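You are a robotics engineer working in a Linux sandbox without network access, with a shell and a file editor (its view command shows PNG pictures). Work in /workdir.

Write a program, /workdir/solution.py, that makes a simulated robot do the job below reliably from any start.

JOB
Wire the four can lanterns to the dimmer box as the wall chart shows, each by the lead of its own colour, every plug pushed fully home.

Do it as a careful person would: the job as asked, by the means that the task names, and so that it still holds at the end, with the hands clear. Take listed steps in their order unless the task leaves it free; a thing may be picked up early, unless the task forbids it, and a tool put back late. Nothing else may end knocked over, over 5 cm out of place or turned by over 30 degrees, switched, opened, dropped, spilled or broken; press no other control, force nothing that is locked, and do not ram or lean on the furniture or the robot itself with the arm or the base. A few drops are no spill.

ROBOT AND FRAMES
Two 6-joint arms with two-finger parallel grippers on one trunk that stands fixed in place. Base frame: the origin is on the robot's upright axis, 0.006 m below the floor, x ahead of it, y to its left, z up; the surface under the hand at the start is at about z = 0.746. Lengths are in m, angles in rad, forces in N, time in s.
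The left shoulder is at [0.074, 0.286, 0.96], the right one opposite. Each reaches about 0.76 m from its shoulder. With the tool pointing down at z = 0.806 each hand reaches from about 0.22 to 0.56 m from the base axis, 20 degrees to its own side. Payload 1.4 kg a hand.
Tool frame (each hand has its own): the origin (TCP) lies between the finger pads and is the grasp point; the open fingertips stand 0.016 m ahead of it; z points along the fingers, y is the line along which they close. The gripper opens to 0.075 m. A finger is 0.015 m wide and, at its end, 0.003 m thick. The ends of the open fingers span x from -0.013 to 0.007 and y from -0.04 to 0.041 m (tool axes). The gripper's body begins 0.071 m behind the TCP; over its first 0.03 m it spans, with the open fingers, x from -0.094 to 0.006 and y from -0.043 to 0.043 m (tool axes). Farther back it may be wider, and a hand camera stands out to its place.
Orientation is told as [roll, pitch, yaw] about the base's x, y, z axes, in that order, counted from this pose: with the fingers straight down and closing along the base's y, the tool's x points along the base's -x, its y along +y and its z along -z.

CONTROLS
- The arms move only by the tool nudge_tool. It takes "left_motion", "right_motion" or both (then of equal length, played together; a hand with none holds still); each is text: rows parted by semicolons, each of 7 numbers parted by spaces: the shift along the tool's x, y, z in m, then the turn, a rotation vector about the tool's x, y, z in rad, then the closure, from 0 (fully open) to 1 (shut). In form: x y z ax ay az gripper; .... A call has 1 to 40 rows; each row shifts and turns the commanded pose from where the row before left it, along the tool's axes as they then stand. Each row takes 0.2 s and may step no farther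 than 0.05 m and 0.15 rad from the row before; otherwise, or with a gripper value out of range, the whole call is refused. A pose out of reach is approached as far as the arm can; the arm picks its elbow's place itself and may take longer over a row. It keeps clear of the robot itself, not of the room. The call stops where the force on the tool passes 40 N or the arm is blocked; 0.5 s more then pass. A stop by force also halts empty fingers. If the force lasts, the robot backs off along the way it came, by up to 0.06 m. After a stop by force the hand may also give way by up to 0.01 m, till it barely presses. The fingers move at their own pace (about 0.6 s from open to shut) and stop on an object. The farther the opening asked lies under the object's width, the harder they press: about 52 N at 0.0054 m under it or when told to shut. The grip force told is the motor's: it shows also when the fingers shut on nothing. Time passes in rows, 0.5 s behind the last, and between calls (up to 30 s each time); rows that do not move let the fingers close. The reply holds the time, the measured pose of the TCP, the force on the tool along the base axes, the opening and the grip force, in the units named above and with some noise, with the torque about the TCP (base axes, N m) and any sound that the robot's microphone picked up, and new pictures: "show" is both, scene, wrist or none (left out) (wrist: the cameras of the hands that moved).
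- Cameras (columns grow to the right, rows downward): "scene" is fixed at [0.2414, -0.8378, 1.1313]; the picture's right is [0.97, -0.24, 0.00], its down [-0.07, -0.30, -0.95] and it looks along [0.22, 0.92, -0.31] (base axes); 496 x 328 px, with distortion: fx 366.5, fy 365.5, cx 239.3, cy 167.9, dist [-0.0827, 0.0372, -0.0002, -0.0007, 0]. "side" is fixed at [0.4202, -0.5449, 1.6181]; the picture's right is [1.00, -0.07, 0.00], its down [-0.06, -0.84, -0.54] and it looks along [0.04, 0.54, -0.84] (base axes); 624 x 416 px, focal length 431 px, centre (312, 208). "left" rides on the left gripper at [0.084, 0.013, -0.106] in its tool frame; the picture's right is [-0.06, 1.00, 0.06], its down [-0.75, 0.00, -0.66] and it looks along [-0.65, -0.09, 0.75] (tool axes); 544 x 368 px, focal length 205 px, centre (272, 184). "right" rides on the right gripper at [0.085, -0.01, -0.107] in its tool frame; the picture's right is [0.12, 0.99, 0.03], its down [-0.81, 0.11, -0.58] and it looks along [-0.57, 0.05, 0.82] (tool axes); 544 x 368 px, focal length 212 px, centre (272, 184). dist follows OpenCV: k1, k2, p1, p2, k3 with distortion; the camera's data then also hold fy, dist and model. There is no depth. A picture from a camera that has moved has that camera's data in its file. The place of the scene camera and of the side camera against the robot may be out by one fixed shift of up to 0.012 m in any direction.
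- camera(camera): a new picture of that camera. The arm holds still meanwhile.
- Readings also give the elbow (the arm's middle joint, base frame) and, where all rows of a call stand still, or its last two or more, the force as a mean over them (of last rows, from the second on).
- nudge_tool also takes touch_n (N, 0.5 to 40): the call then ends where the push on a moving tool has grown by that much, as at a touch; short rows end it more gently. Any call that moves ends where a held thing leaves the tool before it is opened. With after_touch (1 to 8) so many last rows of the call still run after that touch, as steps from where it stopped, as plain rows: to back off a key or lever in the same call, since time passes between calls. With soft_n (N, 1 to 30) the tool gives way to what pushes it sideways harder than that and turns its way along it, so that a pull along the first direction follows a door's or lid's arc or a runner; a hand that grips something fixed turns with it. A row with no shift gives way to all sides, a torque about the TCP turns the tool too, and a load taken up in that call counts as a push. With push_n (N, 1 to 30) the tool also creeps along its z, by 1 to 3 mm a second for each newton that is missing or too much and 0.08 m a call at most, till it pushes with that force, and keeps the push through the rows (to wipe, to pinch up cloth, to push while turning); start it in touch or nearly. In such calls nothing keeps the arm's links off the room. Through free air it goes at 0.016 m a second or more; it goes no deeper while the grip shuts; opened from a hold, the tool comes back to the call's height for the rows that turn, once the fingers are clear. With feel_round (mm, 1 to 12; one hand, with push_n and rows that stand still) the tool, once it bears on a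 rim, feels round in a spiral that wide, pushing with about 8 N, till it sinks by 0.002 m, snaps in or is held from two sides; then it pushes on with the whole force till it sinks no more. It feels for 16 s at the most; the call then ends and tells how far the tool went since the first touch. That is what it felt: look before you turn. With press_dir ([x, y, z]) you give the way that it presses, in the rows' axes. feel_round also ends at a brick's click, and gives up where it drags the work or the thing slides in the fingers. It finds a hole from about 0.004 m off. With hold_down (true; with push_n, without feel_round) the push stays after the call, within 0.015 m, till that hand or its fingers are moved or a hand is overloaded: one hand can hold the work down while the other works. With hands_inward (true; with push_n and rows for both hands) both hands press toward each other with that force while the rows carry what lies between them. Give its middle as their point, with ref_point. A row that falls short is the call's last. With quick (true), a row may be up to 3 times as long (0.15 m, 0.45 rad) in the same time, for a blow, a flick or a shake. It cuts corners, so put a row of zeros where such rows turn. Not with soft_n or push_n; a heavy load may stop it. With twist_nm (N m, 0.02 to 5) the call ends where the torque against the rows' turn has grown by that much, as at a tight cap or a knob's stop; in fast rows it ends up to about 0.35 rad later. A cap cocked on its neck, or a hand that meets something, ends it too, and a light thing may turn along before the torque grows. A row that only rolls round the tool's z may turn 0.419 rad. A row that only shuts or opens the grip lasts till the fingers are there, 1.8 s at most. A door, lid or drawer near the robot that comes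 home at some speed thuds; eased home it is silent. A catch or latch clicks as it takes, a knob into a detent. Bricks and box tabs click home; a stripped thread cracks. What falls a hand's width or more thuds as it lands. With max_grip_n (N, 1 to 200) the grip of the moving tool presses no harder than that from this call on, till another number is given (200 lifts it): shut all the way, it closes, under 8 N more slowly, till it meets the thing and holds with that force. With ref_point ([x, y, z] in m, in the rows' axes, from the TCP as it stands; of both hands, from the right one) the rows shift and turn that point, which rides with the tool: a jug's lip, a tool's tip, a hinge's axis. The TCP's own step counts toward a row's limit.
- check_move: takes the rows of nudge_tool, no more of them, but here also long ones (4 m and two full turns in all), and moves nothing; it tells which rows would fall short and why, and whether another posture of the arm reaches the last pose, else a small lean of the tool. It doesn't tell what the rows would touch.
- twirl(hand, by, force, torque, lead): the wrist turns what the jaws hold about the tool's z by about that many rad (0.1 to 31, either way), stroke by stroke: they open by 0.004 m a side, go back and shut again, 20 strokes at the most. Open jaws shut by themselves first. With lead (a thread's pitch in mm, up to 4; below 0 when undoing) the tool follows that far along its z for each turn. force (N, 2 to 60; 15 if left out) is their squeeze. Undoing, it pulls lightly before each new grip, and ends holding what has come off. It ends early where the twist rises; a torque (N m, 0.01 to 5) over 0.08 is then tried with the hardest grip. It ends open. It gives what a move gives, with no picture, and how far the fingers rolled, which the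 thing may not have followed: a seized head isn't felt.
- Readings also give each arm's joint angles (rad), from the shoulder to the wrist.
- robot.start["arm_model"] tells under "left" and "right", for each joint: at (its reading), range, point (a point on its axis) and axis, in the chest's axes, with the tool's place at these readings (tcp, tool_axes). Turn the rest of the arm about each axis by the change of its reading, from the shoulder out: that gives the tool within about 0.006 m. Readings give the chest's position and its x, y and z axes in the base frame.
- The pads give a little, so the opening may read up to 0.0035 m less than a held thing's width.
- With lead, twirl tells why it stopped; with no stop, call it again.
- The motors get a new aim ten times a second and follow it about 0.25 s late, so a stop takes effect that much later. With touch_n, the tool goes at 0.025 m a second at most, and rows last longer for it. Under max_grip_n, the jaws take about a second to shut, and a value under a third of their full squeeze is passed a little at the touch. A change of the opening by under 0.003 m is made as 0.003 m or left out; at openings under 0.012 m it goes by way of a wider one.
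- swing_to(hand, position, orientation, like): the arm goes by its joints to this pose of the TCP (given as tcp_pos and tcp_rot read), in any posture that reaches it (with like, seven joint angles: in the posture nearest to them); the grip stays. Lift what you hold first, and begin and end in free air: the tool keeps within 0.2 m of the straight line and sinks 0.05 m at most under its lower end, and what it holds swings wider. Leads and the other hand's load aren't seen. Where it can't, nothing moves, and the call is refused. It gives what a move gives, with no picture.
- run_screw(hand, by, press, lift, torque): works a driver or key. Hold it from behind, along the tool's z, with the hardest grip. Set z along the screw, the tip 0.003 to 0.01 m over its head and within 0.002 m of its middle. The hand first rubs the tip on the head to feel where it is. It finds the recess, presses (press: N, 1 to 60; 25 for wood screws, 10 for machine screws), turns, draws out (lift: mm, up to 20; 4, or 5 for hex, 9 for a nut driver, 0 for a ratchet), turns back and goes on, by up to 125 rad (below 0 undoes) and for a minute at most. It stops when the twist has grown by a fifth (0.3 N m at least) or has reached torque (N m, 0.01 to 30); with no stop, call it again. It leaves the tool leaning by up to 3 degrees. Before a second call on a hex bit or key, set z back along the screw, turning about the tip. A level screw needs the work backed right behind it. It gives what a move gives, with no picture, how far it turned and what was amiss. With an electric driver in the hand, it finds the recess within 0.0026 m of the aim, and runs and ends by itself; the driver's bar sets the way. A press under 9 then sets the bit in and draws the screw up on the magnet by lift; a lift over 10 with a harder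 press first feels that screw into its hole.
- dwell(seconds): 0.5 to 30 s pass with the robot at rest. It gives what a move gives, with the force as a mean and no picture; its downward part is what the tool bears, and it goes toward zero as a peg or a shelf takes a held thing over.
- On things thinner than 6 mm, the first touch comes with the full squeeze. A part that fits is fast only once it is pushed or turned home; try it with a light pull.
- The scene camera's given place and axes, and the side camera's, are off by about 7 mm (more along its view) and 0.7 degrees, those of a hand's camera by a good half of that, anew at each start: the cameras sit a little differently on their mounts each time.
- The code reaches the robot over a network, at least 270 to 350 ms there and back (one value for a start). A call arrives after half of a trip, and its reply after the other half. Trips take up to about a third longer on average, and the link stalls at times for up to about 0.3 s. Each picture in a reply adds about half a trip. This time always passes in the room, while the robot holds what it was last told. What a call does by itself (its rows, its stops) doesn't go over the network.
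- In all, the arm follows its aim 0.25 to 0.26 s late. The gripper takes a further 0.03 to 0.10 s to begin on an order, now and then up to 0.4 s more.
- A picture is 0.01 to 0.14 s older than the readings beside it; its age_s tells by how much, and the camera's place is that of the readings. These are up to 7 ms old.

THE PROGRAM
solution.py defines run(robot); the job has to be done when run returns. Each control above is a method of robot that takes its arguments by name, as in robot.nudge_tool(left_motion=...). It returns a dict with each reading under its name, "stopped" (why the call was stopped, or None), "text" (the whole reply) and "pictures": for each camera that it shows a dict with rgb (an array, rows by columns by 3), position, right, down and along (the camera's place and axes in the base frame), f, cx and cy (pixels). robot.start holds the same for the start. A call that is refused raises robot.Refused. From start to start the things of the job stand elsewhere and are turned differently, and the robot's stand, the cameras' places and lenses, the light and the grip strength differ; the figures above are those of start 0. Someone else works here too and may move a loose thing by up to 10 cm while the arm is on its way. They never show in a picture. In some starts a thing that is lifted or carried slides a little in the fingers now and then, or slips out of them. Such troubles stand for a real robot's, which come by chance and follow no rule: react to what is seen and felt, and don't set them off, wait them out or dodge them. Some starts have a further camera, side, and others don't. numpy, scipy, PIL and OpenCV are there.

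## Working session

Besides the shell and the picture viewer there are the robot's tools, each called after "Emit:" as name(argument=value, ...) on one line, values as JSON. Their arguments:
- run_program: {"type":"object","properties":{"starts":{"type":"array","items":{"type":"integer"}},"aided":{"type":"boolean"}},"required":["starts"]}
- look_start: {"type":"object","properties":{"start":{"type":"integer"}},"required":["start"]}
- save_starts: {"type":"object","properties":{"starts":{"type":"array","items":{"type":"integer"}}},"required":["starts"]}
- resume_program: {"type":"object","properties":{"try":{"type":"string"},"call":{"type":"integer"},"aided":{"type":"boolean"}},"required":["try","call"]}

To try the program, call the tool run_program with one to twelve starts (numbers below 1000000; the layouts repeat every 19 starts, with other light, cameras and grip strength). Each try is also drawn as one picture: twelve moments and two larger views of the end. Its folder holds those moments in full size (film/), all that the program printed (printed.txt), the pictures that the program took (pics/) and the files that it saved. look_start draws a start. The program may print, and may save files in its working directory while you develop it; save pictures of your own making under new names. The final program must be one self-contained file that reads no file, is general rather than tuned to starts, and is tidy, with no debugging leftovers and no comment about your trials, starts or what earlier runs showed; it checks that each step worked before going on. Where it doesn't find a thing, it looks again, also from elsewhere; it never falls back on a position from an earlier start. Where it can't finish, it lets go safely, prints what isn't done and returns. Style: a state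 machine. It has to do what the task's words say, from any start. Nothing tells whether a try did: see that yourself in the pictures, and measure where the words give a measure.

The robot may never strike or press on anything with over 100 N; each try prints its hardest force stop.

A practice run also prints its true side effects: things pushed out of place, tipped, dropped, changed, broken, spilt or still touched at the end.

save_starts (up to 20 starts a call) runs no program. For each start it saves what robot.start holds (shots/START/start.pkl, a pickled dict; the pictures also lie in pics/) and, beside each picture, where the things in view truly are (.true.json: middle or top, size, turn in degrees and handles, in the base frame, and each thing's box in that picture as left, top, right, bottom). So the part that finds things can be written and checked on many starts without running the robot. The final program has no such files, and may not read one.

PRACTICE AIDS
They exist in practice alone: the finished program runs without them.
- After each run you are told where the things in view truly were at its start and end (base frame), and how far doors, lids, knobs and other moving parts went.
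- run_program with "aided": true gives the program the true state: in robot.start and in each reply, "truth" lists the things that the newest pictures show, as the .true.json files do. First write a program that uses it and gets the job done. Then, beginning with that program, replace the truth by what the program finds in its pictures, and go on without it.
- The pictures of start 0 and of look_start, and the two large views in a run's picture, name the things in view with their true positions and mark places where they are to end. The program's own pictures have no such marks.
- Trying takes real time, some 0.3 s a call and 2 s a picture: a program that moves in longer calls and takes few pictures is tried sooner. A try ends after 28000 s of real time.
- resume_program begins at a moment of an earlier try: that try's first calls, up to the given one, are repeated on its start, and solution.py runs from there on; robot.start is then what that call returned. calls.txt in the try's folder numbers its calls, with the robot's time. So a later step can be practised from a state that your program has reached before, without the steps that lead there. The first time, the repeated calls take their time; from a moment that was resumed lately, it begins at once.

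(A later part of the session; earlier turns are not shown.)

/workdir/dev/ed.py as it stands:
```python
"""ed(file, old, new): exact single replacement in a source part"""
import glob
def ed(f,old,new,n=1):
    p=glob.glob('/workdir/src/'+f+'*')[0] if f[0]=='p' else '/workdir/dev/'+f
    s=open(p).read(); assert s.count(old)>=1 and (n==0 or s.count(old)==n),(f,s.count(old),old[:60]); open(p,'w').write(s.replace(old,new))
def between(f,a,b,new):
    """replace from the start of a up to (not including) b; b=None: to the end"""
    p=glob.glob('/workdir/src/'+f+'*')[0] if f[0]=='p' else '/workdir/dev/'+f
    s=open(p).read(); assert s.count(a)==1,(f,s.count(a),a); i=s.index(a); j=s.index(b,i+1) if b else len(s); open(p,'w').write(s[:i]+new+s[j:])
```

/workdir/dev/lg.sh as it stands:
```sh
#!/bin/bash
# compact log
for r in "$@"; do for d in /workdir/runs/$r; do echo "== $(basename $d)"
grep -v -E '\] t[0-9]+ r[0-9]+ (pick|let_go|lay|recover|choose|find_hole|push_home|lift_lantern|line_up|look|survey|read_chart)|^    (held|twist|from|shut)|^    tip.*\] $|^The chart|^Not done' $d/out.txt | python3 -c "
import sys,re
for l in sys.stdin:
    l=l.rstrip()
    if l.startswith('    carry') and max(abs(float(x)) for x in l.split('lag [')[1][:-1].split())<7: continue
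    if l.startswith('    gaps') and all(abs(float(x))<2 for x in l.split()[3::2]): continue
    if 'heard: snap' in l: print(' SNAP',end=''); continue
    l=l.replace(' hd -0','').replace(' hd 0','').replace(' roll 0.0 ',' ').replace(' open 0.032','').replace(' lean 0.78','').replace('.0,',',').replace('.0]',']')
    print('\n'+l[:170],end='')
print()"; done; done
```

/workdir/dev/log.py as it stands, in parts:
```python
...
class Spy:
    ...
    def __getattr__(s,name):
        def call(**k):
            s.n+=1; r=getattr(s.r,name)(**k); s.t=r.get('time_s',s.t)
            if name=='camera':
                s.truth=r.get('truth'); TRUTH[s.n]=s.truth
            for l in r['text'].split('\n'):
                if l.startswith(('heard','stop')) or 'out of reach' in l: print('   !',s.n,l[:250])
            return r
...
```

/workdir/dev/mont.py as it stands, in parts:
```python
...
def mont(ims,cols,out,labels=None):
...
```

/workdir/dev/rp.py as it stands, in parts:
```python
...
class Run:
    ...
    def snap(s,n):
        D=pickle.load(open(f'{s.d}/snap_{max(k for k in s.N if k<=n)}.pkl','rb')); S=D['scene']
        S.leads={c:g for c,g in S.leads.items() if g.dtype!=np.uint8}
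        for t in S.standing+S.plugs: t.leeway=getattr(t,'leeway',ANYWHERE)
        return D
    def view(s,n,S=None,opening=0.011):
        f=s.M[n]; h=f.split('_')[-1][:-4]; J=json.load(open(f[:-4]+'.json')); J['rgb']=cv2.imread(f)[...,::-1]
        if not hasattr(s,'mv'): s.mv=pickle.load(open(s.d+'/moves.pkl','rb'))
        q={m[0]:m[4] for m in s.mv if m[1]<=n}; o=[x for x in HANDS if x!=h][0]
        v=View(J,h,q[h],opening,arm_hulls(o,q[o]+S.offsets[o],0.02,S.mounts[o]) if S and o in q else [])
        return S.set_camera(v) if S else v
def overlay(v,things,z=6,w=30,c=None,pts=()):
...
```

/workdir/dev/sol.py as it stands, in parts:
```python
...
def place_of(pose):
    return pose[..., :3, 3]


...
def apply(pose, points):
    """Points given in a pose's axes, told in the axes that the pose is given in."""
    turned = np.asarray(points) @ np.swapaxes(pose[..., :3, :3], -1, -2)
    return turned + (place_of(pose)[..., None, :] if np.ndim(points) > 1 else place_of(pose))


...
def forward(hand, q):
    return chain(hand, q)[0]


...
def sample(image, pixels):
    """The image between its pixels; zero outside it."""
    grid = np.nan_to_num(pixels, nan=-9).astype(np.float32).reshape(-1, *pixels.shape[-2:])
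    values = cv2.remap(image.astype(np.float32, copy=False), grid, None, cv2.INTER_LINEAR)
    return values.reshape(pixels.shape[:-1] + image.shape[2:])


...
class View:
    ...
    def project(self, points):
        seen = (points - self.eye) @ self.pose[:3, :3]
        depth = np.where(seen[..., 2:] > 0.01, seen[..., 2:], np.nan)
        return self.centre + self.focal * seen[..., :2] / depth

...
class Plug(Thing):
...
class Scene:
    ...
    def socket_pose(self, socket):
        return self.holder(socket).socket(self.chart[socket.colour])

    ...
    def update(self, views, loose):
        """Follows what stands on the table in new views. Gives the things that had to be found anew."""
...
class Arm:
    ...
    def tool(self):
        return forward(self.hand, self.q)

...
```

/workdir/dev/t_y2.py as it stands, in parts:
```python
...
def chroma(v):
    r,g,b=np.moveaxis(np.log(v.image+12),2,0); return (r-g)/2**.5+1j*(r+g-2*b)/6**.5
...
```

```bash
cd /workdir; dev/lg.sh '035_*'
```

```text
== 035_start190

 => 58 right green plug [258 152] 105 -> gB cost 1.13
PICK: the green plug is not held well
[67] t165 r165 lower
 => 85 right blue plug [440 -94] -98 -> ([440, -280], -90) cost 1.16 lean 0.50 hd 180
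    update 6 ['yellow [ -3.4 -43. ] 50'] ['yellow']
 => 127 left yellow lantern [535 104] 77 -> ([550, 134], 52) cost 1.64 lean 0.80 hd -45 open 0.075
 => 153 right blue plug [ 439 -285] -85 -> bL cost 0.69 SNAP
 => 196 right yellow plug [323  67] 82 -> yL cost 1.25 roll -0.25 SNAP
 => 239 right red plug [ 371 -152] -12 -> rB cost 0.83 SNAP
 => 276 right blue plug [464 109] 65 -> bB cost 0.32 open 0.034 skew [ 0.   0.  -0.2] SNAP
 => 319 right yellow plug [ 488 -342] -74 -> yB cost 0.27 SNAP
 => 360 right green plug [ 305 -288] -75 -> gL cost 0.95 SNAP
 => 405 right green plug [278  34] 110 -> gB cost 0.35 open 0.021
PICK: the green plug is not held well
[414] t1031 r1587 lower
 => 432 right green plug [277  35] 110 -> gB cost 0.86 open 0.021 SNAP
 => 476 right red plug [341 232] 57 -> rL cost 0.30 lean 0.86 SNAP
[514] t1290 r2044 finish
All four lanterns are wired.
== 035_start192

 => 58 right green lantern [575 -84] 59 -> ([575, -84], 35) cost 1.38 lean 0.80 hd -45 open 0.075
 => 84 left blue plug [340 -77] -56 -> bL cost 1.04
PICK: the blue plug is not held well
[93] t223 r230 lower
 => 111 left blue plug [344 -82] -52 -> bL cost 1.03 SNAP
 => 155 right blue plug [276 216] 113 -> bB cost 0.78 roll 0.5 SNAP
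 => 196 left yellow plug [ 454 -248] -71 -> yB cost 1.50 lean 0.86 SNAP
 => 241 right yellow plug [386 193] 91 -> yL cost 0.79 lean 0.86 SNAP
 => 281 left red plug [342 246] 69 -> rL cost 0.79 open 0.021
    tip [300] [ 2.2  3.1 -8.4] MISS
    tip [300] [ 2.2  3.1 -8.4] MISS
[300] t727 r1219 back_off
    tip [311] [ 3.   1.4 -6.3] MISS
    tip [311] [ 3.   1.4 -6.3] MISS
[311] t755 r1300 back_off SNAP
 => 347 left red plug [308 -29] -93 -> rB cost 0.41 roll 0.25
PICK: the red plug is not held well
[356] t868 r1529 lower
 => 374 right green plug [418  41] -41 -> gL cost 0.73 roll -0.25 SNAP
    gaps 6 bL 1.2 bB 0.2 yB -0.4 yL 0.4 rL 1.7 gL 2.5
 => 419 right green plug [328 221] 119 -> gB cost 1.62 roll 0.75 open 0.021
LINE_UP: the green plug is not held well
    gaps 6 bL 0.9 bB 0.4 yB -0.6 yL 0.2 rL 1.3 gL 2.4
 => 464 left green plug [452 184] 30 -> gB cost 0.66 lean 0.86 roll 0.75
LINE_UP: the green plug is not held well
    gaps 6 bL 1.2 bB 0.3 yB -0.2 yL 0.0 rL 1.7 gL 2.2
[505] t1203 r2361 finish
== 035_start197

 => 58 left red lantern [580 244] 71 -> ([550, 274], 47) cost 3.72 lean 0.80 hd -105 open 0.075
 => 84 right yellow plug [429 151] 85 -> yL cost 1.27 lean 0.86 roll 0.25
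    tip [103] [ 2.2  0.5 -6.5] MISS
    tip [103] [ 2.2  0.5 -6.5] MISS
[103] t251 r306 back_off SNAP
 => 138 right blue plug [380 183] 32 -> bB cost 1.42 SNAP
 => 178 left yellow plug [ 387 -236] -85 -> yB cost 1.71 open 0.021 SNAP
 => 225 right blue plug [ 350 -218] -67 -> bL cost 0.46 SNAP
 => 271 right red plug [344  43] 102 -> rB cost 1.99 open 0.021 SNAP
 => 312 left green plug [311 328] 59 -> gB cost 1.07 SNAP
 => 357 right red piece [ 404 -339] -76 -> ([340, -200], -70) cost 2.21 lean 0.50
 => 384 left red plug [ 344 -269] -61 -> rL cost 1.13 lean 0.86 open 0.034 skew [ 0.   0.  -0.4] SNAP
 => 432 left green piece [255 -79] -65 -> ([240, 0], -74) cost 3.22 lean 0.50
 => 459 left green piece [234   3] -77 -> ([260, 80], -96) cost 3.24 lean 0.50
 => 486 left green piece [247  81] -93 -> ([280, 160], -104) cost 3.24 lean 0.50
 => 513 left green piece [267 171] -104 -> ([280, 240], -97) cost 3.33 lean 0.50
 => 539 left green piece [277 239] -118 -> ([260, 300], -88) cost 3.65 lean 0.50 hd 180
 => 565 left green piece [306 303] 148 -> ([360, 120], 127) cost 3.72 lean 0.50 hd 180
PICK: the green piece is not in the hand
 => 589 left green piece [296 310] 158 -> ([360, 140], 132) cost 3.71 lean 0.20 hd 180
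 => 617 left green piece [346 200] -129 -> ([320, 320], -78) cost 3.61 lean 0.50 hd 180
PICK: the green piece is not in the hand
[624] t1588 r2828 lower
 => 642 left green piece [403 207] 99 -> ([360, 0], 94) cost 3.79 lean 0.50 hd 180
 => 670 right green piece [307 147] 53 -> ([280, 80], 56) cost 3.35 lean 0.50
 => 697 left green piece [276  92] 32 -> ([260, 0], 61) cost 3.38 lean 0.50 hd 180
 => 724 right green piece [255   2] 60 -> ([260, -80], 79) cost 3.30 lean 0.20
 => 751 right green piece [274 -88] 108 -> ([300, -160], 104) cost 3.21 lean 0.50
[777] t1968 r3442 finish
== 035_start3

 => 64 left green plug [312 178] 54 -> gB cost 1.11 SNAP
 => 105 right blue plug [337 220] 110 -> bB cost 1.24 SNAP
 => 154 right yellow plug [374 104] 84 -> yL cost 1.13
   ! 186 stops so far: 1, the hardest at 40 N
   ! 186 stopped in row 6 (right hand): the force on the tool passed its limit at 40 N (the readings are from after the stop); the commanded pose is now the measured one
PUSH_HOME: the right arm stopped: stopped in row 6 (right hand): the force on the tool passed its limit at 40 N (the readings are from after the stop); the commanded pose
   ! 187 stops so far: 1, the hardest at 40 N
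   ! 188 stops so far: 1, the hardest at 40 N
   ! 189 stops so far: 1, the hardest at 40 N
   ! 190 stops so far: 1, the hardest at 40 N
   ! 191 stops so far: 1, the hardest at 40 N
   ! 192 stops so far: 1, the hardest at 40 N
   ! 194 stops so far: 1, the hardest at 40 N
   ! 196 stops so far: 1, the hardest at 40 N
   ! 198 stops so far: 1, the hardest at 40 N
   ! 200 stops so far: 1, the hardest at 40 N
   ! 202 stops so far: 1, the hardest at 40 N
    gaps 6 gB 0.9 bB 1.0 yL inf
   ! 204 stops so far: 1, the hardest at 40 N
   ! 206 stops so far: 1, the hardest at 40 N
   ! 208 stops so far: 1, the hardest at 40 N
   ! 210 stops so far: 1, the hardest at 40 N
   ! 211 stops so far: 1, the hardest at 40 N
   ! 213 stops so far: 1, the hardest at 40 N
   ! 215 stops so far: 1, the hardest at 40 N
   ! 217 stops so far: 1, the hardest at 40 N
    gaps 12 gB 0.1 bB 0.2 yL inf
   ! 218 stops so far: 1, the hardest at 40 N
   ! 219 stops so far: 1, the hardest at 40 N
 => 219 right yellow plug [ 323 -361] -98 -> yB cost 1.06 roll -0.25
   ! 220 stops so far: 1, the hardest at 40 N
   ! 221 stops so far: 1, the hardest at 40 N
   ! 223 stops so far: 1, the hardest at 40 N
   ! 224 stops so far: 1, the hardest at 40 N
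   ! 225 stops so far: 1, the hardest at 40 N
   ! 227 stops so far: 1, the hardest at 40 N
   ! 228 stops so far: 1, the hardest at 40 N
   ! 229 stops so far: 1, the hardest at 40 N
   ! 230 stops so far: 1, the hardest at 40 N
   ! 231 stops so far: 1, the hardest at 40 N
   ! 232 stops so far: 1, the hardest at 40 N
   ! 234 stops so far: 1, the hardest at 40 N
   ! 236 stops so far: 1, the hardest at 40 N
   ! 238 stops so far: 1, the hardest at 40 N
   ! 239 stops so far: 1, the hardest at 40 N
   ! 240 stops so far: 1, the hardest at 40 N SNAP
   ! 242 stops so far: 1, the hardest at 40 N
   ! 244 stops so far: 1, the hardest at 40 N
   ! 245 stops so far: 1, the hardest at 40 N
   ! 246 stops so far: 1, the hardest at 40 N
   ! 247 stops so far: 1, the hardest at 40 N
   ! 248 stops so far: 1, the hardest at 40 N
   ! 250 stops so far: 1, the hardest at 40 N
   ! 252 stops so far: 1, the hardest at 40 N
   ! 254 stops so far: 1, the hardest at 40 N
   ! 256 stops so far: 1, the hardest at 40 N
   ! 258 stops so far: 1, the hardest at 40 N
   ! 260 stops so far: 1, the hardest at 40 N
   ! 261 stops so far: 1, the hardest at 40 N
 => 261 left yellow plug [429  71] 49 -> yL cost 0.31 lean 0.86 open 0.021
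   ! 262 stops so far: 1, the hardest at 40 N
   ! 263 stops so far: 1, the hardest at 40 N
   ! 265 stops so far: 1, the hardest at 40 N
   ! 266 stops so far: 1, the hardest at 40 N
   ! 267 stops so far: 1, the hardest at 40 N
   ! 269 stops so far: 1, the hardest at 40 N
   ! 270 stops so far: 1, the hardest at 40 N
   ! 271 stops so far: 1, the hardest at 40 N
   ! 272 stops so far: 1, the hardest at 40 N
   ! 273 stops so far: 1, the hardest at 40 N
   ! 275 stops so far: 1, the hardest at 40 N
   ! 277 stops so far: 1, the hardest at 40 N
   ! 279 stops so far: 1, the hardest at 40 N
   ! 280 stops so far: 1, the hardest at 40 N SNAP
   ! 281 stops so far: 1, the hardest at 40 N
   ! 283 stops so far: 1, the hardest at 40 N
   ! 284 stops so far: 1, the hardest at 40 N
   ! 285 stops so far: 1, the hardest at 40 N
   ! 286 stops so far: 1, the hardest at 40 N
   ! 287 stops so far: 1, the hardest at 40 N
   ! 289 stops so far: 1, the hardest at 40 N
   ! 291 stops so far: 1, the hardest at 40 N
   ! 293 stops so far: 1, the hardest at 40 N
   ! 295 stops so far: 1, the hardest at 40 N
   ! 297 stops so far: 1, the hardest at 40 N
   ! 299 stops so far: 1, the hardest at 40 N
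   ! 300 stops so far: 1, the hardest at 40 N
 => 300 right red plug [ 218 -311] -149 -> ([340, -360], -73) cost 2.97 lean 0.35 hd 180 open 0.021 skew [-0.3  0.   0. ]
   ! 301 stops so far: 1, the hardest at 40 N
   ! 302 stops so far: 1, the hardest at 40 N
   ! 304 stops so far: 2, the hardest at 40 N
   ! 304 stopped in row 9 (right hand): the arm was blocked (forearm on something outside); the commanded pose is now the measured one
PICK: the right arm stopped: stopped in row 9 (right hand): the arm was blocked (forearm on something outside); the commanded pose is now the measured one
   ! 305 stops so far: 2, the hardest at 40 N
   ! 306 stops so far: 2, the hardest at 40 N
   ! 307 stops so far: 2, the hardest at 40 N
   ! 309 stops so far: 2, the hardest at 40 N
   ! 311 stops so far: 2, the hardest at 40 N
   ! 313 stops so far: 2, the hardest at 40 N
   ! 315 stops so far: 2, the hardest at 40 N
   ! 317 stops so far: 2, the hardest at 40 N
   ! 319 stops so far: 2, the hardest at 40 N
   ! 320 stops so far: 2, the hardest at 40 N
 => 320 right red plug [ 218 -311] -147 -> ([340, -360], -74) cost 3.47 lean 0.35 hd 180 open 0.021 skew [-0.3  0.   0. ]
   ! 321 stops so far: 2, the hardest at 40 N
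   ! 322 stops so far: 2, the hardest at 40 N
   ! 324 stops so far: 2, the hardest at 40 N
   ! 325 stops so far: 2, the hardest at 40 N
   ! 326 stops so far: 2, the hardest at 40 N
   ! 327 stops so far: 2, the hardest at 40 N
   ! 328 stops so far: 2, the hardest at 40 N
   ! 329 stops so far: 2, the hardest at 40 N
   ! 330 stops so far: 2, the hardest at 40 N
   ! 331 stops so far: 2, the hardest at 40 N
   ! 332 stops so far: 2, the hardest at 40 N
   ! 333 stops so far: 2, the hardest at 40 N
   ! 334 stops so far: 2, the hardest at 40 N
   ! 335 stops so far: 2, the hardest at 40 N
   ! 337 stops so far: 2, the hardest at 40 N
   ! 339 stops so far: 2, the hardest at 40 N
   ! 341 stops so far: 2, the hardest at 40 N
   ! 343 stops so far: 2, the hardest at 40 N
   ! 345 stops so far: 2, the hardest at 40 N
   ! 347 stops so far: 2, the hardest at 40 N
   ! 348 stops so far: 2, the hardest at 40 N
 => 348 right red plug [ 342 -362] -67 -> rB cost 1.32
   ! 349 stops so far: 2, the hardest at 40 N
   ! 350 stops so far: 2, the hardest at 40 N
   ! 352 stops so far: 2, the hardest at 40 N
   ! 353 stops so far: 2, the hardest at 40 N
   ! 354 stops so far: 2, the hardest at 40 N
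   ! 356 stops so far: 2, the hardest at 40 N
   ! 357 stops so far: 2, the hardest at 40 N
   ! 358 stops so far: 2, the hardest at 40 N
   ! 359 stops so far: 2, the hardest at 40 N
   ! 360 stops so far: 2, the hardest at 40 N
   ! 361 stops so far: 2, the hardest at 40 N
   ! 363 stops so far: 2, the hardest at 40 N
   ! 365 stops so far: 2, the hardest at 40 N
    update 1 ['green [-12.5   7.6] -2'] ['green']
LINE_UP: something has been moved
   ! 367 stops so far: 2, the hardest at 40 N
   ! 368 stops so far: 2, the hardest at 40 N
   ! 369 stops so far: 2, the hardest at 40 N
   ! 370 stops so far: 2, the hardest at 40 N
   ! 371 stops so far: 2, the hardest at 40 N
   ! 372 stops so far: 2, the hardest at 40 N
   ! 373 stops so far: 2, the hardest at 40 N
   ! 374 stops so far: 2, the hardest at 40 N
   ! 375 stops so far: 2, the hardest at 40 N
   ! 376 stops so far: 2, the hardest at 40 N
   ! 377 stops so far: 2, the hardest at 40 N
   ! 378 stops so far: 2, the hardest at 40 N
   ! 380 stops so far: 2, the hardest at 40 N
   ! 382 stops so far: 2, the hardest at 40 N
   ! 384 stops so far: 2, the hardest at 40 N
   ! 386 stops so far: 2, the hardest at 40 N
   ! 388 stops so far: 2, the hardest at 40 N
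    update 6 ['green [12.3 -9. ] 1'] []
   ! 390 stops so far: 2, the hardest at 40 N
   ! 391 stops so far: 2, the hardest at 40 N
 => 391 right red plug [312  74] 119 -> rL cost 1.82 lean 0.70 roll 0.75
   ! 392 stops so far: 2, the hardest at 40 N
   ! 393 stops so far: 2, the hardest at 40 N
   ! 395 stops so far: 2, the hardest at 40 N
   ! 396 stops so far: 2, the hardest at 40 N
   ! 397 stops so far: 2, the hardest at 40 N
PICK: the red plug sits too awry in the hand
   ! 399 stops so far: 2, the hardest at 40 N
   ! 400 stops so far: 2, the hardest at 40 N
[400] t982 r1711 lower
   ! 401 stops so far: 2, the hardest at 40 N
   ! 402 stops so far: 2, the hardest at 40 N
   ! 403 stops so far: 2, the hardest at 40 N
   ! 404 stops so far: 2, the hardest at 40 N
   ! 405 stops so far: 2, the hardest at 40 N
   ! 407 stops so far: 2, the hardest at 40 N
   ! 409 stops so far: 2, the hardest at 40 N
   ! 411 stops so far: 2, the hardest at 40 N
   ! 413 stops so far: 2, the hardest at 40 N
   ! 415 stops so far: 2, the hardest at 40 N
   ! 417 stops so far: 2, the hardest at 40 N
   ! 418 stops so far: 2, the hardest at 40 N
[418] t1033 r1771 finish
   ! 419 stops so far: 2, the hardest at 40 N
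   ! 420 stops so far: 2, the hardest at 40 N
```

```bash
cd /workdir/dev; python3 - <<'E'
from ed import *
ed('log.py',"l.startswith(('heard','stop'))","l.startswith(('heard','stopped'))")
ed('lg.sh',"|^Not done'","|^Not done|stops so far|\\] t[0-9]+ r[0-9]+ (lower|back_off)|! [0-9]+ stopped'")
ed('lg.sh',"    l=l.rstrip()\n","    l=l.rstrip()\n    if l==globals().get('last'): continue\n    last=l\n")
E
cat rp.py mont.py; ls ../runs/035_start190 ../runs/035_start190/pics | head -30 | tr '\n' ' '; grep -B3 -A1 'not held well' ../runs/035_start19[02]/out.txt | cut -c20-150; sed -n '/=> 154/,/PUSH_HOME/p' ../runs/035_start3/out.txt | cut -c1-120
```

```text
"""replay helpers: views and snapshots of a run"""
from sol import *
import glob,json,pickle
from mont import mont
np.set_printoptions(precision=1,suppress=True,linewidth=200)
class Run:
    def __init__(s,name):
        s.d=d=glob.glob('/workdir/runs/'+name)[0]
        C=[int(l.split()[0]) for l in open(d+'/calls.txt') if 'camera' in l and l[0].isdigit()]
        F=sorted([f for f in glob.glob(d+'/pics/*.png') if '/000_' not in f],key=lambda f:int(f.split('/')[-1].split('_')[0]))
        s.M=dict(zip(C[::-1],F[::-1])); s.N=sorted(int(f.split('_')[-1][:-4]) for f in glob.glob(d+'/snap_*.pkl'))
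    def snap(s,n):
        D=pickle.load(open(f'{s.d}/snap_{max(k for k in s.N if k<=n)}.pkl','rb')); S=D['scene']
        S.leads={c:g for c,g in S.leads.items() if g.dtype!=np.uint8}
        for t in S.standing+S.plugs: t.leeway=getattr(t,'leeway',ANYWHERE)
        return D
    def view(s,n,S=None,opening=0.011):
        f=s.M[n]; h=f.split('_')[-1][:-4]; J=json.load(open(f[:-4]+'.json')); J['rgb']=cv2.imread(f)[...,::-1]
        if not hasattr(s,'mv'): s.mv=pickle.load(open(s.d+'/moves.pkl','rb'))
        q={m[0]:m[4] for m in s.mv if m[1]<=n}; o=[x for x in HANDS if x!=h][0]
        v=View(J,h,q[h],opening,arm_hulls(o,q[o]+S.offsets[o],0.02,S.mounts[o]) if S and o in q else [])
        return S.set_camera(v) if S else v
def overlay(v,things,z=6,w=30,c=None,pts=()):
    c=np.round(v.project(apply(v.tool,0.012*Z)) if c is None else c).astype(int); lo=c-w
    im=cv2.resize(np.clip(v.image,0,255).astype(np.uint8)[lo[1]:lo[1]+2*w,lo[0]:lo[0]+2*w],None,fx=z,fy=z,interpolation=cv2.INTER_CUBIC)
    px=lambda p:tuple(np.round((p-lo+.5)*z-.5).astype(int).tolist())
    for t in things:
        C=np.array(list(itertools.product((-1,1),repeat=3)))
        for a,b in itertools.combinations(C,2):
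            if (a!=b).sum()==1: cv2.line(im,*[px(v.project(apply(t.frame,x*Plug.HALF))) for x in (a,b)],(255,0,255),1,cv2.LINE_AA)
        cv2.circle(im,px(v.project(apply(t.frame,Plug.TIP*X))),3,(0,255,255),-1)
    for p in pts: cv2.circle(im,px(p),2,(255,255,255),-1)
    return im[::-1,::-1]
def full(v,S,things=None,sight=(),z=1.0):
    im=np.ascontiguousarray(cv2.resize(np.clip(v.image,0,255).astype(np.uint8),None,fx=z,fy=z,interpolation=cv2.INTER_CUBIC))
    px=lambda p:tuple(np.round((np.nan_to_num(p,nan=-99).clip(-3000,3000)+.5)*z-.5).astype(int).tolist())
    C=np.array(list(itertools.product((-1,1),repeat=3)))
    for t in things or S.standing:
        dx,dy,_,lo,hi=t.SOLIDS[0]
        if isinstance(t,Plug): dx=Plug.HALF[0]
        for a,b in itertools.combinations(C,2):
            P=[v.project(apply(t.frame,x*(dx,dy,(hi-lo)/2)+(hi+lo)/2*Z)) for x in (a,b)]
            if (a!=b).sum()==1 and np.isfinite(P).all(): cv2.line(im,*map(px,P),(255,0,255),1,cv2.LINE_AA)
    for s in sight:
        if s.view is v:
            for p,e in zip(s.pixels,s.errors()): cv2.circle(im,px(p),2,(0,255,255) if abs(e)<1.8 else (255,0,0),-1)
    return im[::-1,::-1]
import pickle,sys,cv2,numpy as np
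def load(i): return pickle.load(open(f'/workdir/shots/{i}/start.pkl','rb'))
def mont(ims,cols,out,labels=None):
    h=max(i.shape[0] for i in ims); w=max(i.shape[1] for i in ims)
    rows=(len(ims)+cols-1)//cols
    M=np.zeros((rows*h,cols*w,3),np.uint8)
    for k,i in enumerate(ims):
        if i.ndim==2: i=np.dstack([i]*3)
        i=np.ascontiguousarray(i).copy()
        if labels: cv2.putText(i,str(labels[k]),(4,16),0,0.55,(255,0,255),2)
        M[k//cols*h:k//cols*h+i.shape[0],k%cols*w:k%cols*w+i.shape[1]]=i
    cv2.imwrite(out,M[...,::-1])
if __name__=='__main__':
    S=[load(i) for i in range(19)]
    for c in ['scene','side','left','right']:
        mont([s['pictures'][c]['rgb'] for s in S[:9]],3,f'view/{c}_a.png',list(range(9)))
        mont([s['pictures'][c]['rgb'] for s in S[9:]],3,f'view/{c}_b.png',list(range(9,19)))
../runs/035_start190: calls.txt film film.png moves.pkl out.txt pics printed.txt snap_127.pkl snap_139.pkl snap_153.pkl snap_160.pkl snap_182.pkl snap_196.pkl snap_203.pkl snap_225.pkl snap_239.pkl snap_246.pkl snap_262.pkl snap_276.pkl snap_283.pkl snap_305.pkl snap_319.pkl snap_326.pkl snap_346.pkl snap_360.pkl snap_367.pkl snap_391.pkl snap_405.pkl snap_412.pkl 0/out.txt- => 58 right green plug [258 152] 105 -> gB cost 1.13 lean 0.78 hd -0 roll 0.0 open 0.032
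0/out.txt-[58] t147 r145 pick
0/out.txt-    shut [63] [0.5] w 0.0111
0/out.txt:PICK: the green plug is not held well
0/out.txt-[65] t163 r162 recover

0/out.txt- => 405 right green plug [278  34] 110 -> gB cost 0.35 lean 0.78 hd -0 roll 0.0 open 0.021
0/out.txt-[405] t1014 r1565 pick
0/out.txt-    shut [410] [0.1] w 0.0111
0/out.txt:PICK: the green plug is not held well
0/out.txt-[412] t1029 r1584 recover

2/out.txt- => 84 left blue plug [340 -77] -56 -> bL cost 1.04 lean 0.78 hd -0 roll 0.0 open 0.032
2/out.txt-[84] t205 r207 pick
2/out.txt-    shut [89] [0.7] w 0.0103
2/out.txt:PICK: the blue plug is not held well
2/out.txt-[91] t221 r227 recover

2/out.txt- => 347 left red plug [308 -29] -93 -> rB cost 0.41 lean 0.78 hd -0 roll 0.25 open 0.032
2/out.txt-[347] t850 r1508 pick
2/out.txt-    shut [352] [0.8] w 0.0106
2/out.txt:PICK: the red plug is not held well
2/out.txt-[354] t865 r1526 recover

2/out.txt-    carry [434] lag [-0.5 -1.5 -4.7]
2/out.txt-    held [435] -1.6 1.1 w 0.0108
2/out.txt-    held [437] -1.6 1.1 w 0.0108
2/out.txt:LINE_UP: the green plug is not held well
2/out.txt-[439] t1058 r2032 recover

2/out.txt-[471] t1131 r2197 line_up
2/out.txt-    carry [477] lag [-0.3 -0.4 -2. ]
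2/out.txt-    held [478] -1.0 2.9 w 0.0108
2/out.txt:LINE_UP: the green plug is not held well
2/out.txt-[480] t1146 r2259 recover
 => 154 right yellow plug [374 104] 84 -> yL cost 1.13 lean 0.78 hd -0 roll 0.0 open 0.032
[154] t386 r615 pick
    shut [159] [3.4] w 0.0105
    held [161] -1.8 1.7 w 0.0105
[161] t402 r635 line_up
    carry [166] lag [1.7 1.1 0.8]
    held [167] -7.6 0.0 w 0.0105
    held [169] -1.6 0.0 w 0.0105
    held [171] -1.4 -1.7 w 0.0105
    from [-8.6 -0.4  7.6]
[171] t418 r682 find_hole
    tip [172] [13.2  8.7 22.8] 
    twist [4.5 3.5] d [ 0.9 -1.9  1.7] F [-1.9  4.7  2.8]
    tip [173] [14.   6.8 24.5] 
[173] t432 r720 push_home
    twist [6.  7.5] d [-0.3 -2.  -1.1] F [-3.7  4.   5.8]
    tip [175] [14.6  5.6 23.2] 
    twist [ 9. 12.] d [ 0.1 -1.5 -1. ] F [-5.6  4.6  8.4]
    tip [177] [15.2  4.9 23. ] 
    twist [11. 15.] d [ 0.4 -0.5 -0.8] F [-8.2  3.1 12.5]
    tip [179] [14.   4.7 23.4] 
    twist [14. 18.] d [ 0.3 -0.5 -0.7] F [-10.7   3.7  16.2]
    tip [181] [15.2  4.7 23. ] 
    twist [17. 21.] d [ 0.1 -0.8 -0.4] F [-13.9   2.7  19.2]
    tip [183] [13.8  4.5 23.3] 
    twist [20. 22.] d [ 0.6 -0.9 -0.3] F [-15.7   3.6  19.5]
    tip [185] [14.   4.5 23.3] 
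   ! 186 stops so far: 1, the hardest at 40 N
   ! 186 stopped in row 6 (right hand): the force on the tool passed its limit at 40 N (the readings are from after the 
PUSH_HOME: the right arm stopped: stopped in row 6 (right hand): the force on the tool passed its limit at 40 N (the rea
```

```bash
cd /workdir/dev; cat > /tmp/a.py <<'E'
import sys; sys.path.insert(0,'/workdir/dev')
from rp import *
I=[];L=[]
for r,ns in (('035_start190',(65,412)),('035_start192',(91,354,439,480)),('035_start3',(167,171,174))):
    R=Run(r)
    for n in ns:
        D=R.snap(n); S=D['scene']; v=R.view(n,S); c=D['errand'].thing.colour
        p=Plug(c,v.tool@D['gripped'],S.scale)
        back=apply(p.pose, list(itertools.product([-0.012], (-0.003, 0, 0.003), (-0.003, 0, 0.003))))
        px=v.project(back); ch=sample(v.chroma.real,px)+1j*sample(v.chroma.imag,px)
        print(n,c,sample(v.masks[c],px).mean(),np.median(sample(v.grey,px)),np.angle(ch,deg=True),abs(ch)*100)
        I.append(overlay(v,[p],z=4,w=36)); L.append(n)
mont(I,5,'../view/a.png',L)
E
python3 /tmp/a.py
```

```text
65 green 0.22222222 21.725351 [144.3 147.8 140.6 151.4 143.7 148.1 140.2 153.7 146.9] [39.  35.3 42.  41.5 51.8 45.9 47.9 40.3 48. ]
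412 green 0.25086805 21.727545 [153.  152.5 143.5 153.7 149.8 146.9 143.8 150.2 145.7] [35.5 33.6 40.6 44.6 53.1 45.5 43.1 37.2 45.6]
91 blue 0.32552084 22.425766 [-104.  -106.4 -109.2 -114.  -114.7 -115.6 -113.4 -115.4 -114.4] [24.9 17.8 17.4 61.8 57.3 42.9 57.2 60.4 44.9]
354 red 0.38075086 21.666088 [39.2 30.1 27.3 42.8 31.6 34.7 38.  34.  33.7] [47.8 23.7 25.2 91.3 82.9 70.5 76.3 89.4 76.9]
439 green 0.041666668 13.571807 [137.4 140.6 125.8 152.4 143.5 122.1 134.9 137.2 121.6] [52.5 48.6 44.7 50.5 51.8 47.7 47.9 41.8 31.2]
480 green 0.49913195 44.930355 [ 95.8 149.  141.9 100.  145.6 150.2 131.6 134.8 138.3] [ 1.2 40.1 27.7  3.9 37.8 29.5 27.1 45.8 29. ]
167 yellow 1.0 80.629166 [87.3 87.2 85.6 87.5 87.2 86.6 86.2 86.7 86. ] [113.2 101.1  79.9 130.3 127.4  86.3 105.9 103.7  83. ]
171 yellow 1.0 53.675865 [86.8 86.5 85.  86.8 86.4 85.3 86.  85.9 85.1] [117.8 101.3  80.2 120.5 128.3  84.2 113.8 108.   79.7]Traceback (most recent call last):
  File "/tmp/a.py", line 7, in <module>
    D=R.snap(n); S=D['scene']; v=R.view(n,S); c=D['errand'].thing.colour
                                 ~~~~~~^^^^^
  File "/workdir/dev/rp.py", line 18, in view
    f=s.M[n]; h=f.split('_')[-1][:-4]; J=json.load(open(f[:-4]+'.json')); J['rgb']=cv2.imread(f)[...,::-1]
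      ~~~^^^
KeyError: 174
```

View /workdir/view/a.png

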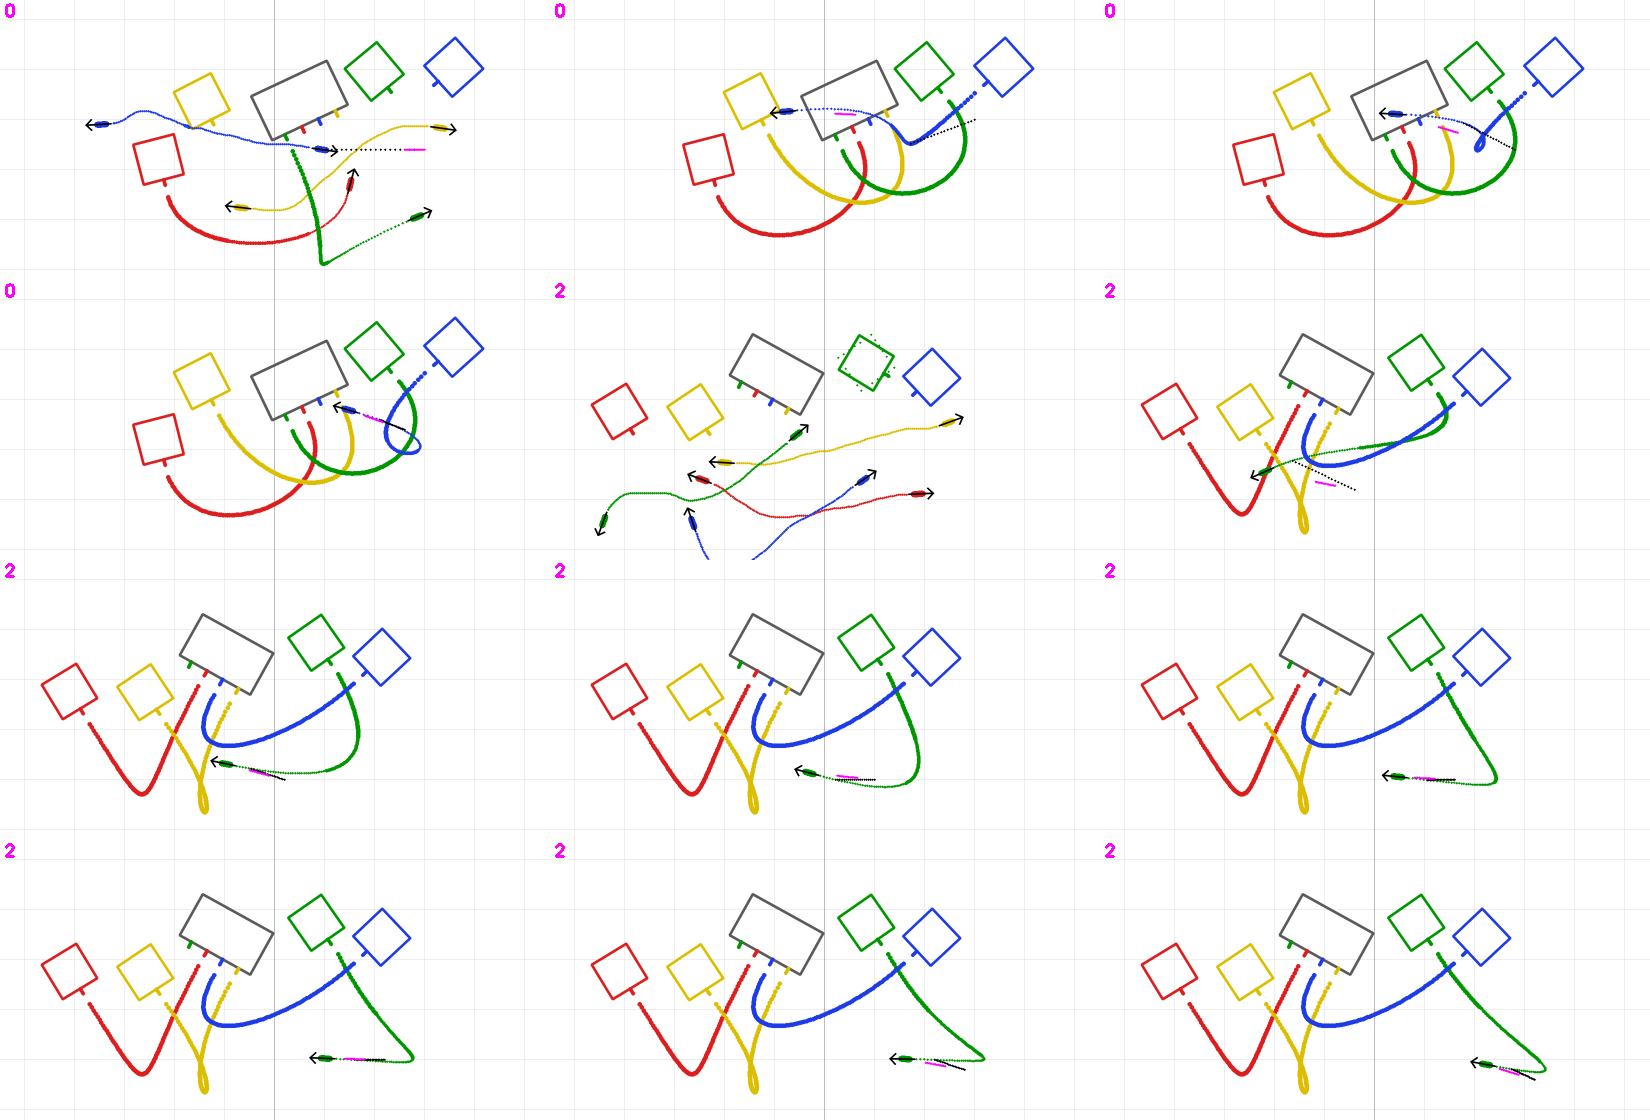

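```bash
cd /workdir/dev; cat > /tmp/a.py <<'E'
import sys; sys.path.insert(0,'/workdir/dev')
from rp import *
I=[];L=[]
R=Run('035_start3')
for n in (167,169,171,175):
        D=R.snap(n); S=D['scene']; v=R.view(n,S); c=D['errand'].thing.colour
        S.update([v],[S.lanterns['yellow']]); print(n,v.play*1000,S.lanterns['yellow'].place*1000)
        p=Plug(c,v.tool@D['gripped'],S.scale)
        I.append(overlay(v,[p],z=3,w=60,pts=[v.project(place_of(S.socket_pose(D['errand'].socket)))])); L.append(n)
m=np.linalg.inv(S.socket_pose(D['errand'].socket))
for h,n,_,_,q,c,w,f in R.mv:
    if h=='right' and 165<n<175: print(n,[apply(m@forward(h,x+S.offsets[h])@D['gripped'],Plug.TIP*X)*1000 for x in(q,c)],np.round(q,2).tolist(),f)
mont(I,4,'../view/a.png',L)
E
python3 /tmp/a.py && echo ok
```

```text
167 [-4.6  5.7  1.1 -0.3  2.2 -1.9] [489.4  18.6 735.8]
169 [-1.4  3.1 -1.1  0.1  2.2 -3.8] [486.2  19.2 735.1]
171 [-0.7  1.9  0.4  1.1  2.  -4.7] [490.1  18.7 735.3]
175 [ 1.2  1.6  0.5  0.5  2.3 -3.3] [488.4  18.4 735.2]
166 [array([-25.5,   1.6,  51.8]), array([-23.9,   6.5,  68.5])] [0.94, 0.54, 1.86, 0.17, 2.2, 0.78] [ 0.6 -1.  -2.8]
168 [array([-14.7,   6.5,  26.9]), array([-10.9,   8.5,  23. ])] [0.92, 0.63, 1.83, 0.11, 2.19, 0.77] [-3.2 -3.9  0.8]
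170 [array([-5.9,  0.6,  9.8]), array([-8.6, -4.4, -3.1])] [0.89, 0.66, 1.86, 0.03, 2.14, 0.7] [0.2 1.2 2.4]
172 [array([15.5,  9.8, 25.2]), array([16.9,  0.2, -3.9])] [0.88, 0.68, 1.8, 0.01, 2.2, 0.7] [-12.   -6.1  12.1]
173 [array([16.5,  8. , 26.8]), array([27.5,  2.6, 30. ])] [0.87, 0.69, 1.71, 0.15, 2.15, 0.69] [-1.8  4.7  2.8]
174 [array([16.3,  6. , 25.6]), array([20.7, -8.7, 13. ])] [0.86, 0.69, 1.72, 0.15, 2.15, 0.69] [-3.6  4.   5.8]
ok
```

View /workdir/view/a.png

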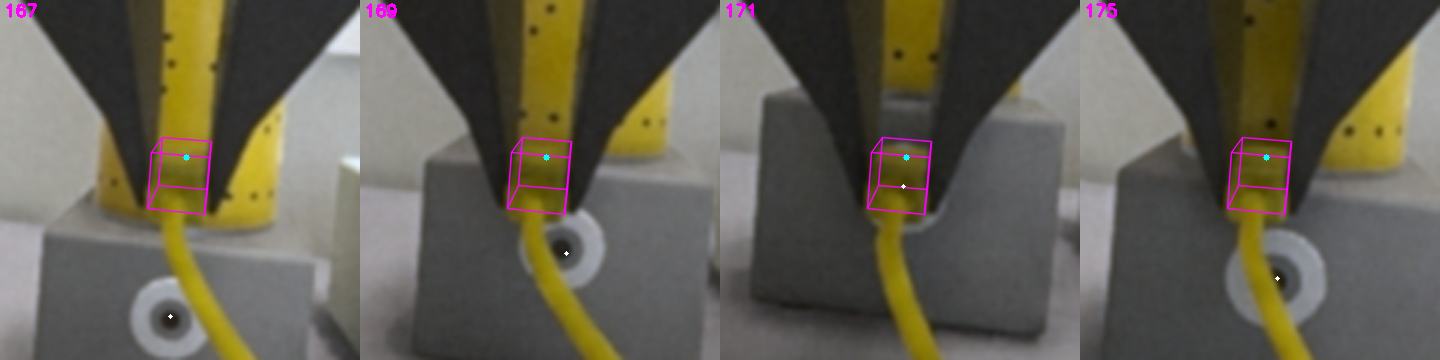

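```bash
cd /workdir/dev; cat > tips.py <<'E'
import sys,glob,re
for d in sorted(glob.glob('/workdir/runs/'+sys.argv[1])):
    o=None
    for l in open(d+'/out.txt'):
        if l.startswith(' =>'): w=l.split(); hd=w[2][0]+' '+l.split('-> ')[1][:2]+' r'+l.split('roll ')[1].split()[0]; H=[]
        if l.startswith('    held'): H.append('/'.join(l.split()[2:4]))
        if l.startswith('    from'):
            if o: print(o)
            o=d[-3:]+' '+hd+' '+' '.join(H[-3:])+' from'+re.sub(r'\s+',' ',l[8:].rstrip()); n=0
        if l.startswith('    tip') and o:
            n+=1
            if n<3: o+=' '+re.sub(r'\s+',' ',l.split(']',1)[1].strip())
            if n==1: o+='@'+l.split()[1]
        if 'heard: snap' in l: o+=f' SNAP{n}'
    if o: print(o)
E
python3 tips.py '035*'
```

```text
190 r bL r0.0 -0.2/0.0 -0.2/1.1 -0.2/1.1 from [-6.1 -1.1 4.4] [ 2.5 0.5 -1.3]@[171] [ 4.2 0.2 -0.6] SNAP4
190 r yL r-0.25 -0.4/0.0 -0.6/1.7 -0.4/1.1 from [-5.9 1. 4.8] [ 3.7 0.6 -0.5]@[212] [ 5.2 -0.3 0.2] SNAP5
190 r rB r0.0 -0.2/2.9 0.2/1.1 -0.2/2.3 from [-5.4 -0.4 5.7] [ 3.7 0.6 -0.5]@[255] [ 6.4 -0.5 0. ] SNAP2
190 r bB r0.0 -0.2/1.7 0.0/1.1 -0.2/1.7 from [-4.7 -0.4 6.1] [ 5. -1.5 0.4]@[294] [ 5.6 -1.7 0.5] SNAP4
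190 r yB r0.0 -1.0/-1.7 0.0/0.0 0.0/0.6 from [-5.9 -0.5 5.5] [ 3.8 -0.6 0.9]@[337] [ 5.3 -2.2 1.2] SNAP3
190 r gL r0.0 -0.6/0.0 -0.6/0.0 -0.6/0.0 from [-7.3 0.2 6.1] [ 5.8 -0.4 -0.6]@[384] [ 8.4 0.1 -0.7] SNAP2
190 r gB r0.0 -0.2/1.1 0.0/1.1 0.0/1.1 from [-5.4 -0.3 6.2] [ 2.8 -0.3 0.1]@[449] [ 4.1 -0.8 0.6] SNAP5
190 r rL r0.0 -0.4/-0.6 -5.0/-0.6 -0.4/0.6 from [-5.3 -0.9 2.5] [ 4.9 -0.2 -0.1]@[493] [ 9.9 -0.9 0.4] SNAP2
192 l bL r0.0 0.2/0.0 -0.4/1.7 0.0/0.6 from [-5.7 0.9 2.1] [ 2.3 0.2 -0.8]@[128] [ 4.6 -3.6 0.6] SNAP5
192 r bB r0.5 -0.8/4.0 0.0/0.6 -0.6/1.7 from [-5.4 -0.9 3.4] [ 5.1 -0.4 -0.8]@[175] [ 8.7 -0.7 -0.2] SNAP2
192 l yB r0.0 -1.8/-1.1 -1.6/-0.6 -1.8/-1.1 from [-4.9 2.3 4.8] [ 5.4 -1. 1. ]@[216] [ 7.3 -3.6 1.6] SNAP4
192 r yL r0.0 -1.6/-0.6 -0.8/0.0 -0.6/-0.6 from [-7.2 4.8 4.4] [3.6 0.2 0.1]@[258] [ 5.7 -0.4 1.3] SNAP3
192 l rL r0.0 -5.2/0.0 0.6/0.0 1.4/4.0 from [-5.6 -0.6 7.4] [ 2.2 3.1 -8.4] MISS@[300] [ 2.2 3.1 -8.4] MISS
192 l rL r0.0 -3.6/0.0 -0.8/1.7 1.6/4.0 from [-6.5 -1.5 5.6] [ 3. 1.4 -6.3] MISS@[311] [ 3. 1.4 -6.3] MISS
192 l rL r0.0 -6.0/0.0 -1.2/0.6 -0.4/3.4 from [-5.5 -0.2 7.8] [6.1 1.1 0.3]@[322] [ 5.4 -0.5 0.3] SNAP4
192 r gL r-0.25 -5.8/-0.6 -0.4/0.0 -1.4/2.3 from [-5.5 -3.3 6.6] [ 4.1 -0.3 -0. ]@[398] [ 6. -0.3 0.9] SNAP2
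197 r yL r0.25 -5.0/-0.6 -5.6/-0.6 -0.6/-1.7 from [-8.5 -0. 1.9] [ 2.2 0.5 -6.5] MISS@[103] [ 2.2 0.5 -6.5] MISS
197 r yL r0.25 0.0/0.0 -1.2/1.7 -1.2/0.0 from [-7. -1.5 2.7] [ 4.4 -3.2 -1.3]@[115] [ 7.7 -3.8 -0.3] SNAP3
197 r bB r0.0 -1.8/1.1 -2.2/0.0 -0.8/-3.4 from [-6.5 1.4 7.9] [ 5.4 -0.7 -0.3]@[155] [ 8.6 -1. 0.7] SNAP3
197 l yB r0.0 -1.6/2.3 -1.4/0.6 -1.4/1.1 from [-8.1 -3. 6.5] [ 1.7 0.4 -1. ]@[196] [ 2.4 0.8 -1.2] SNAP6
197 r bL r0.0 -4.0/-0.6 -0.4/0.6 -0.6/1.7 from [-6.1 -0.2 6.2] [ 1.8 0.4 -0.4]@[246] [2.8 0.5 0.1] SNAP4
197 r rB r0.0 0.0/5.2 -1.0/0.0 2.6/-2.3 from [-6.3 -1. 8. ] [ 3.8 -1.6 1.6]@[291] [ 7. -1.9 2.4] SNAP2
197 l gB r0.0 -1.2/1.1 -1.2/1.1 -1.2/1.1 from [-5.2 0.2 3.6] [ 4. -0.2 -0.9]@[330] [ 4.8 -0.3 -0.9] SNAP5
197 l rL r0.0 -5.4/0.0 1.4/-0.6 0.8/-0.6 from [-6.3 -1. 5.5] [5.4 1.4 2.6]@[405] [6.3 1.5 2.6] SNAP5
rt3 l gB r0.0 -1.8/1.1 -1.4/1.7 -0.4/-3.4 from [-9.5 0.3 6.8] [2.9 2.3 0.3]@[82] [ 4.5 2.5 -0.2] SNAP3
rt3 r bB r0.0 -2.0/-1.7 -1.4/1.1 -1.4/0.6 from [-6.3 0.5 5.5] [ 3.6 -0.8 -1. ]@[127] [ 5.1 -1.2 -0.1] SNAP5
rt3 r yL r0.0 -7.6/0.0 -1.6/0.0 -1.4/-1.7 from [-8.6 -0.4 7.6] [13.2 8.7 22.8]@[172] [14. 6.8 24.5]
rt3 r yB r-0.25 -1.6/1.1 -1.4/0.0 -1.2/0.6 from [-5.3 1.5 6.9] [ 5.3 0.1 -0.2]@[238] [7.3 0.4 0.5] SNAP3
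rt3 l yL r0.0 0.0/0.0 0.2/0.0 -1.0/0.6 from [-5.3 0.4 5.2] [5.8 0.7 1.3]@[279] [7. 0.4 1.2] SNAP2
```

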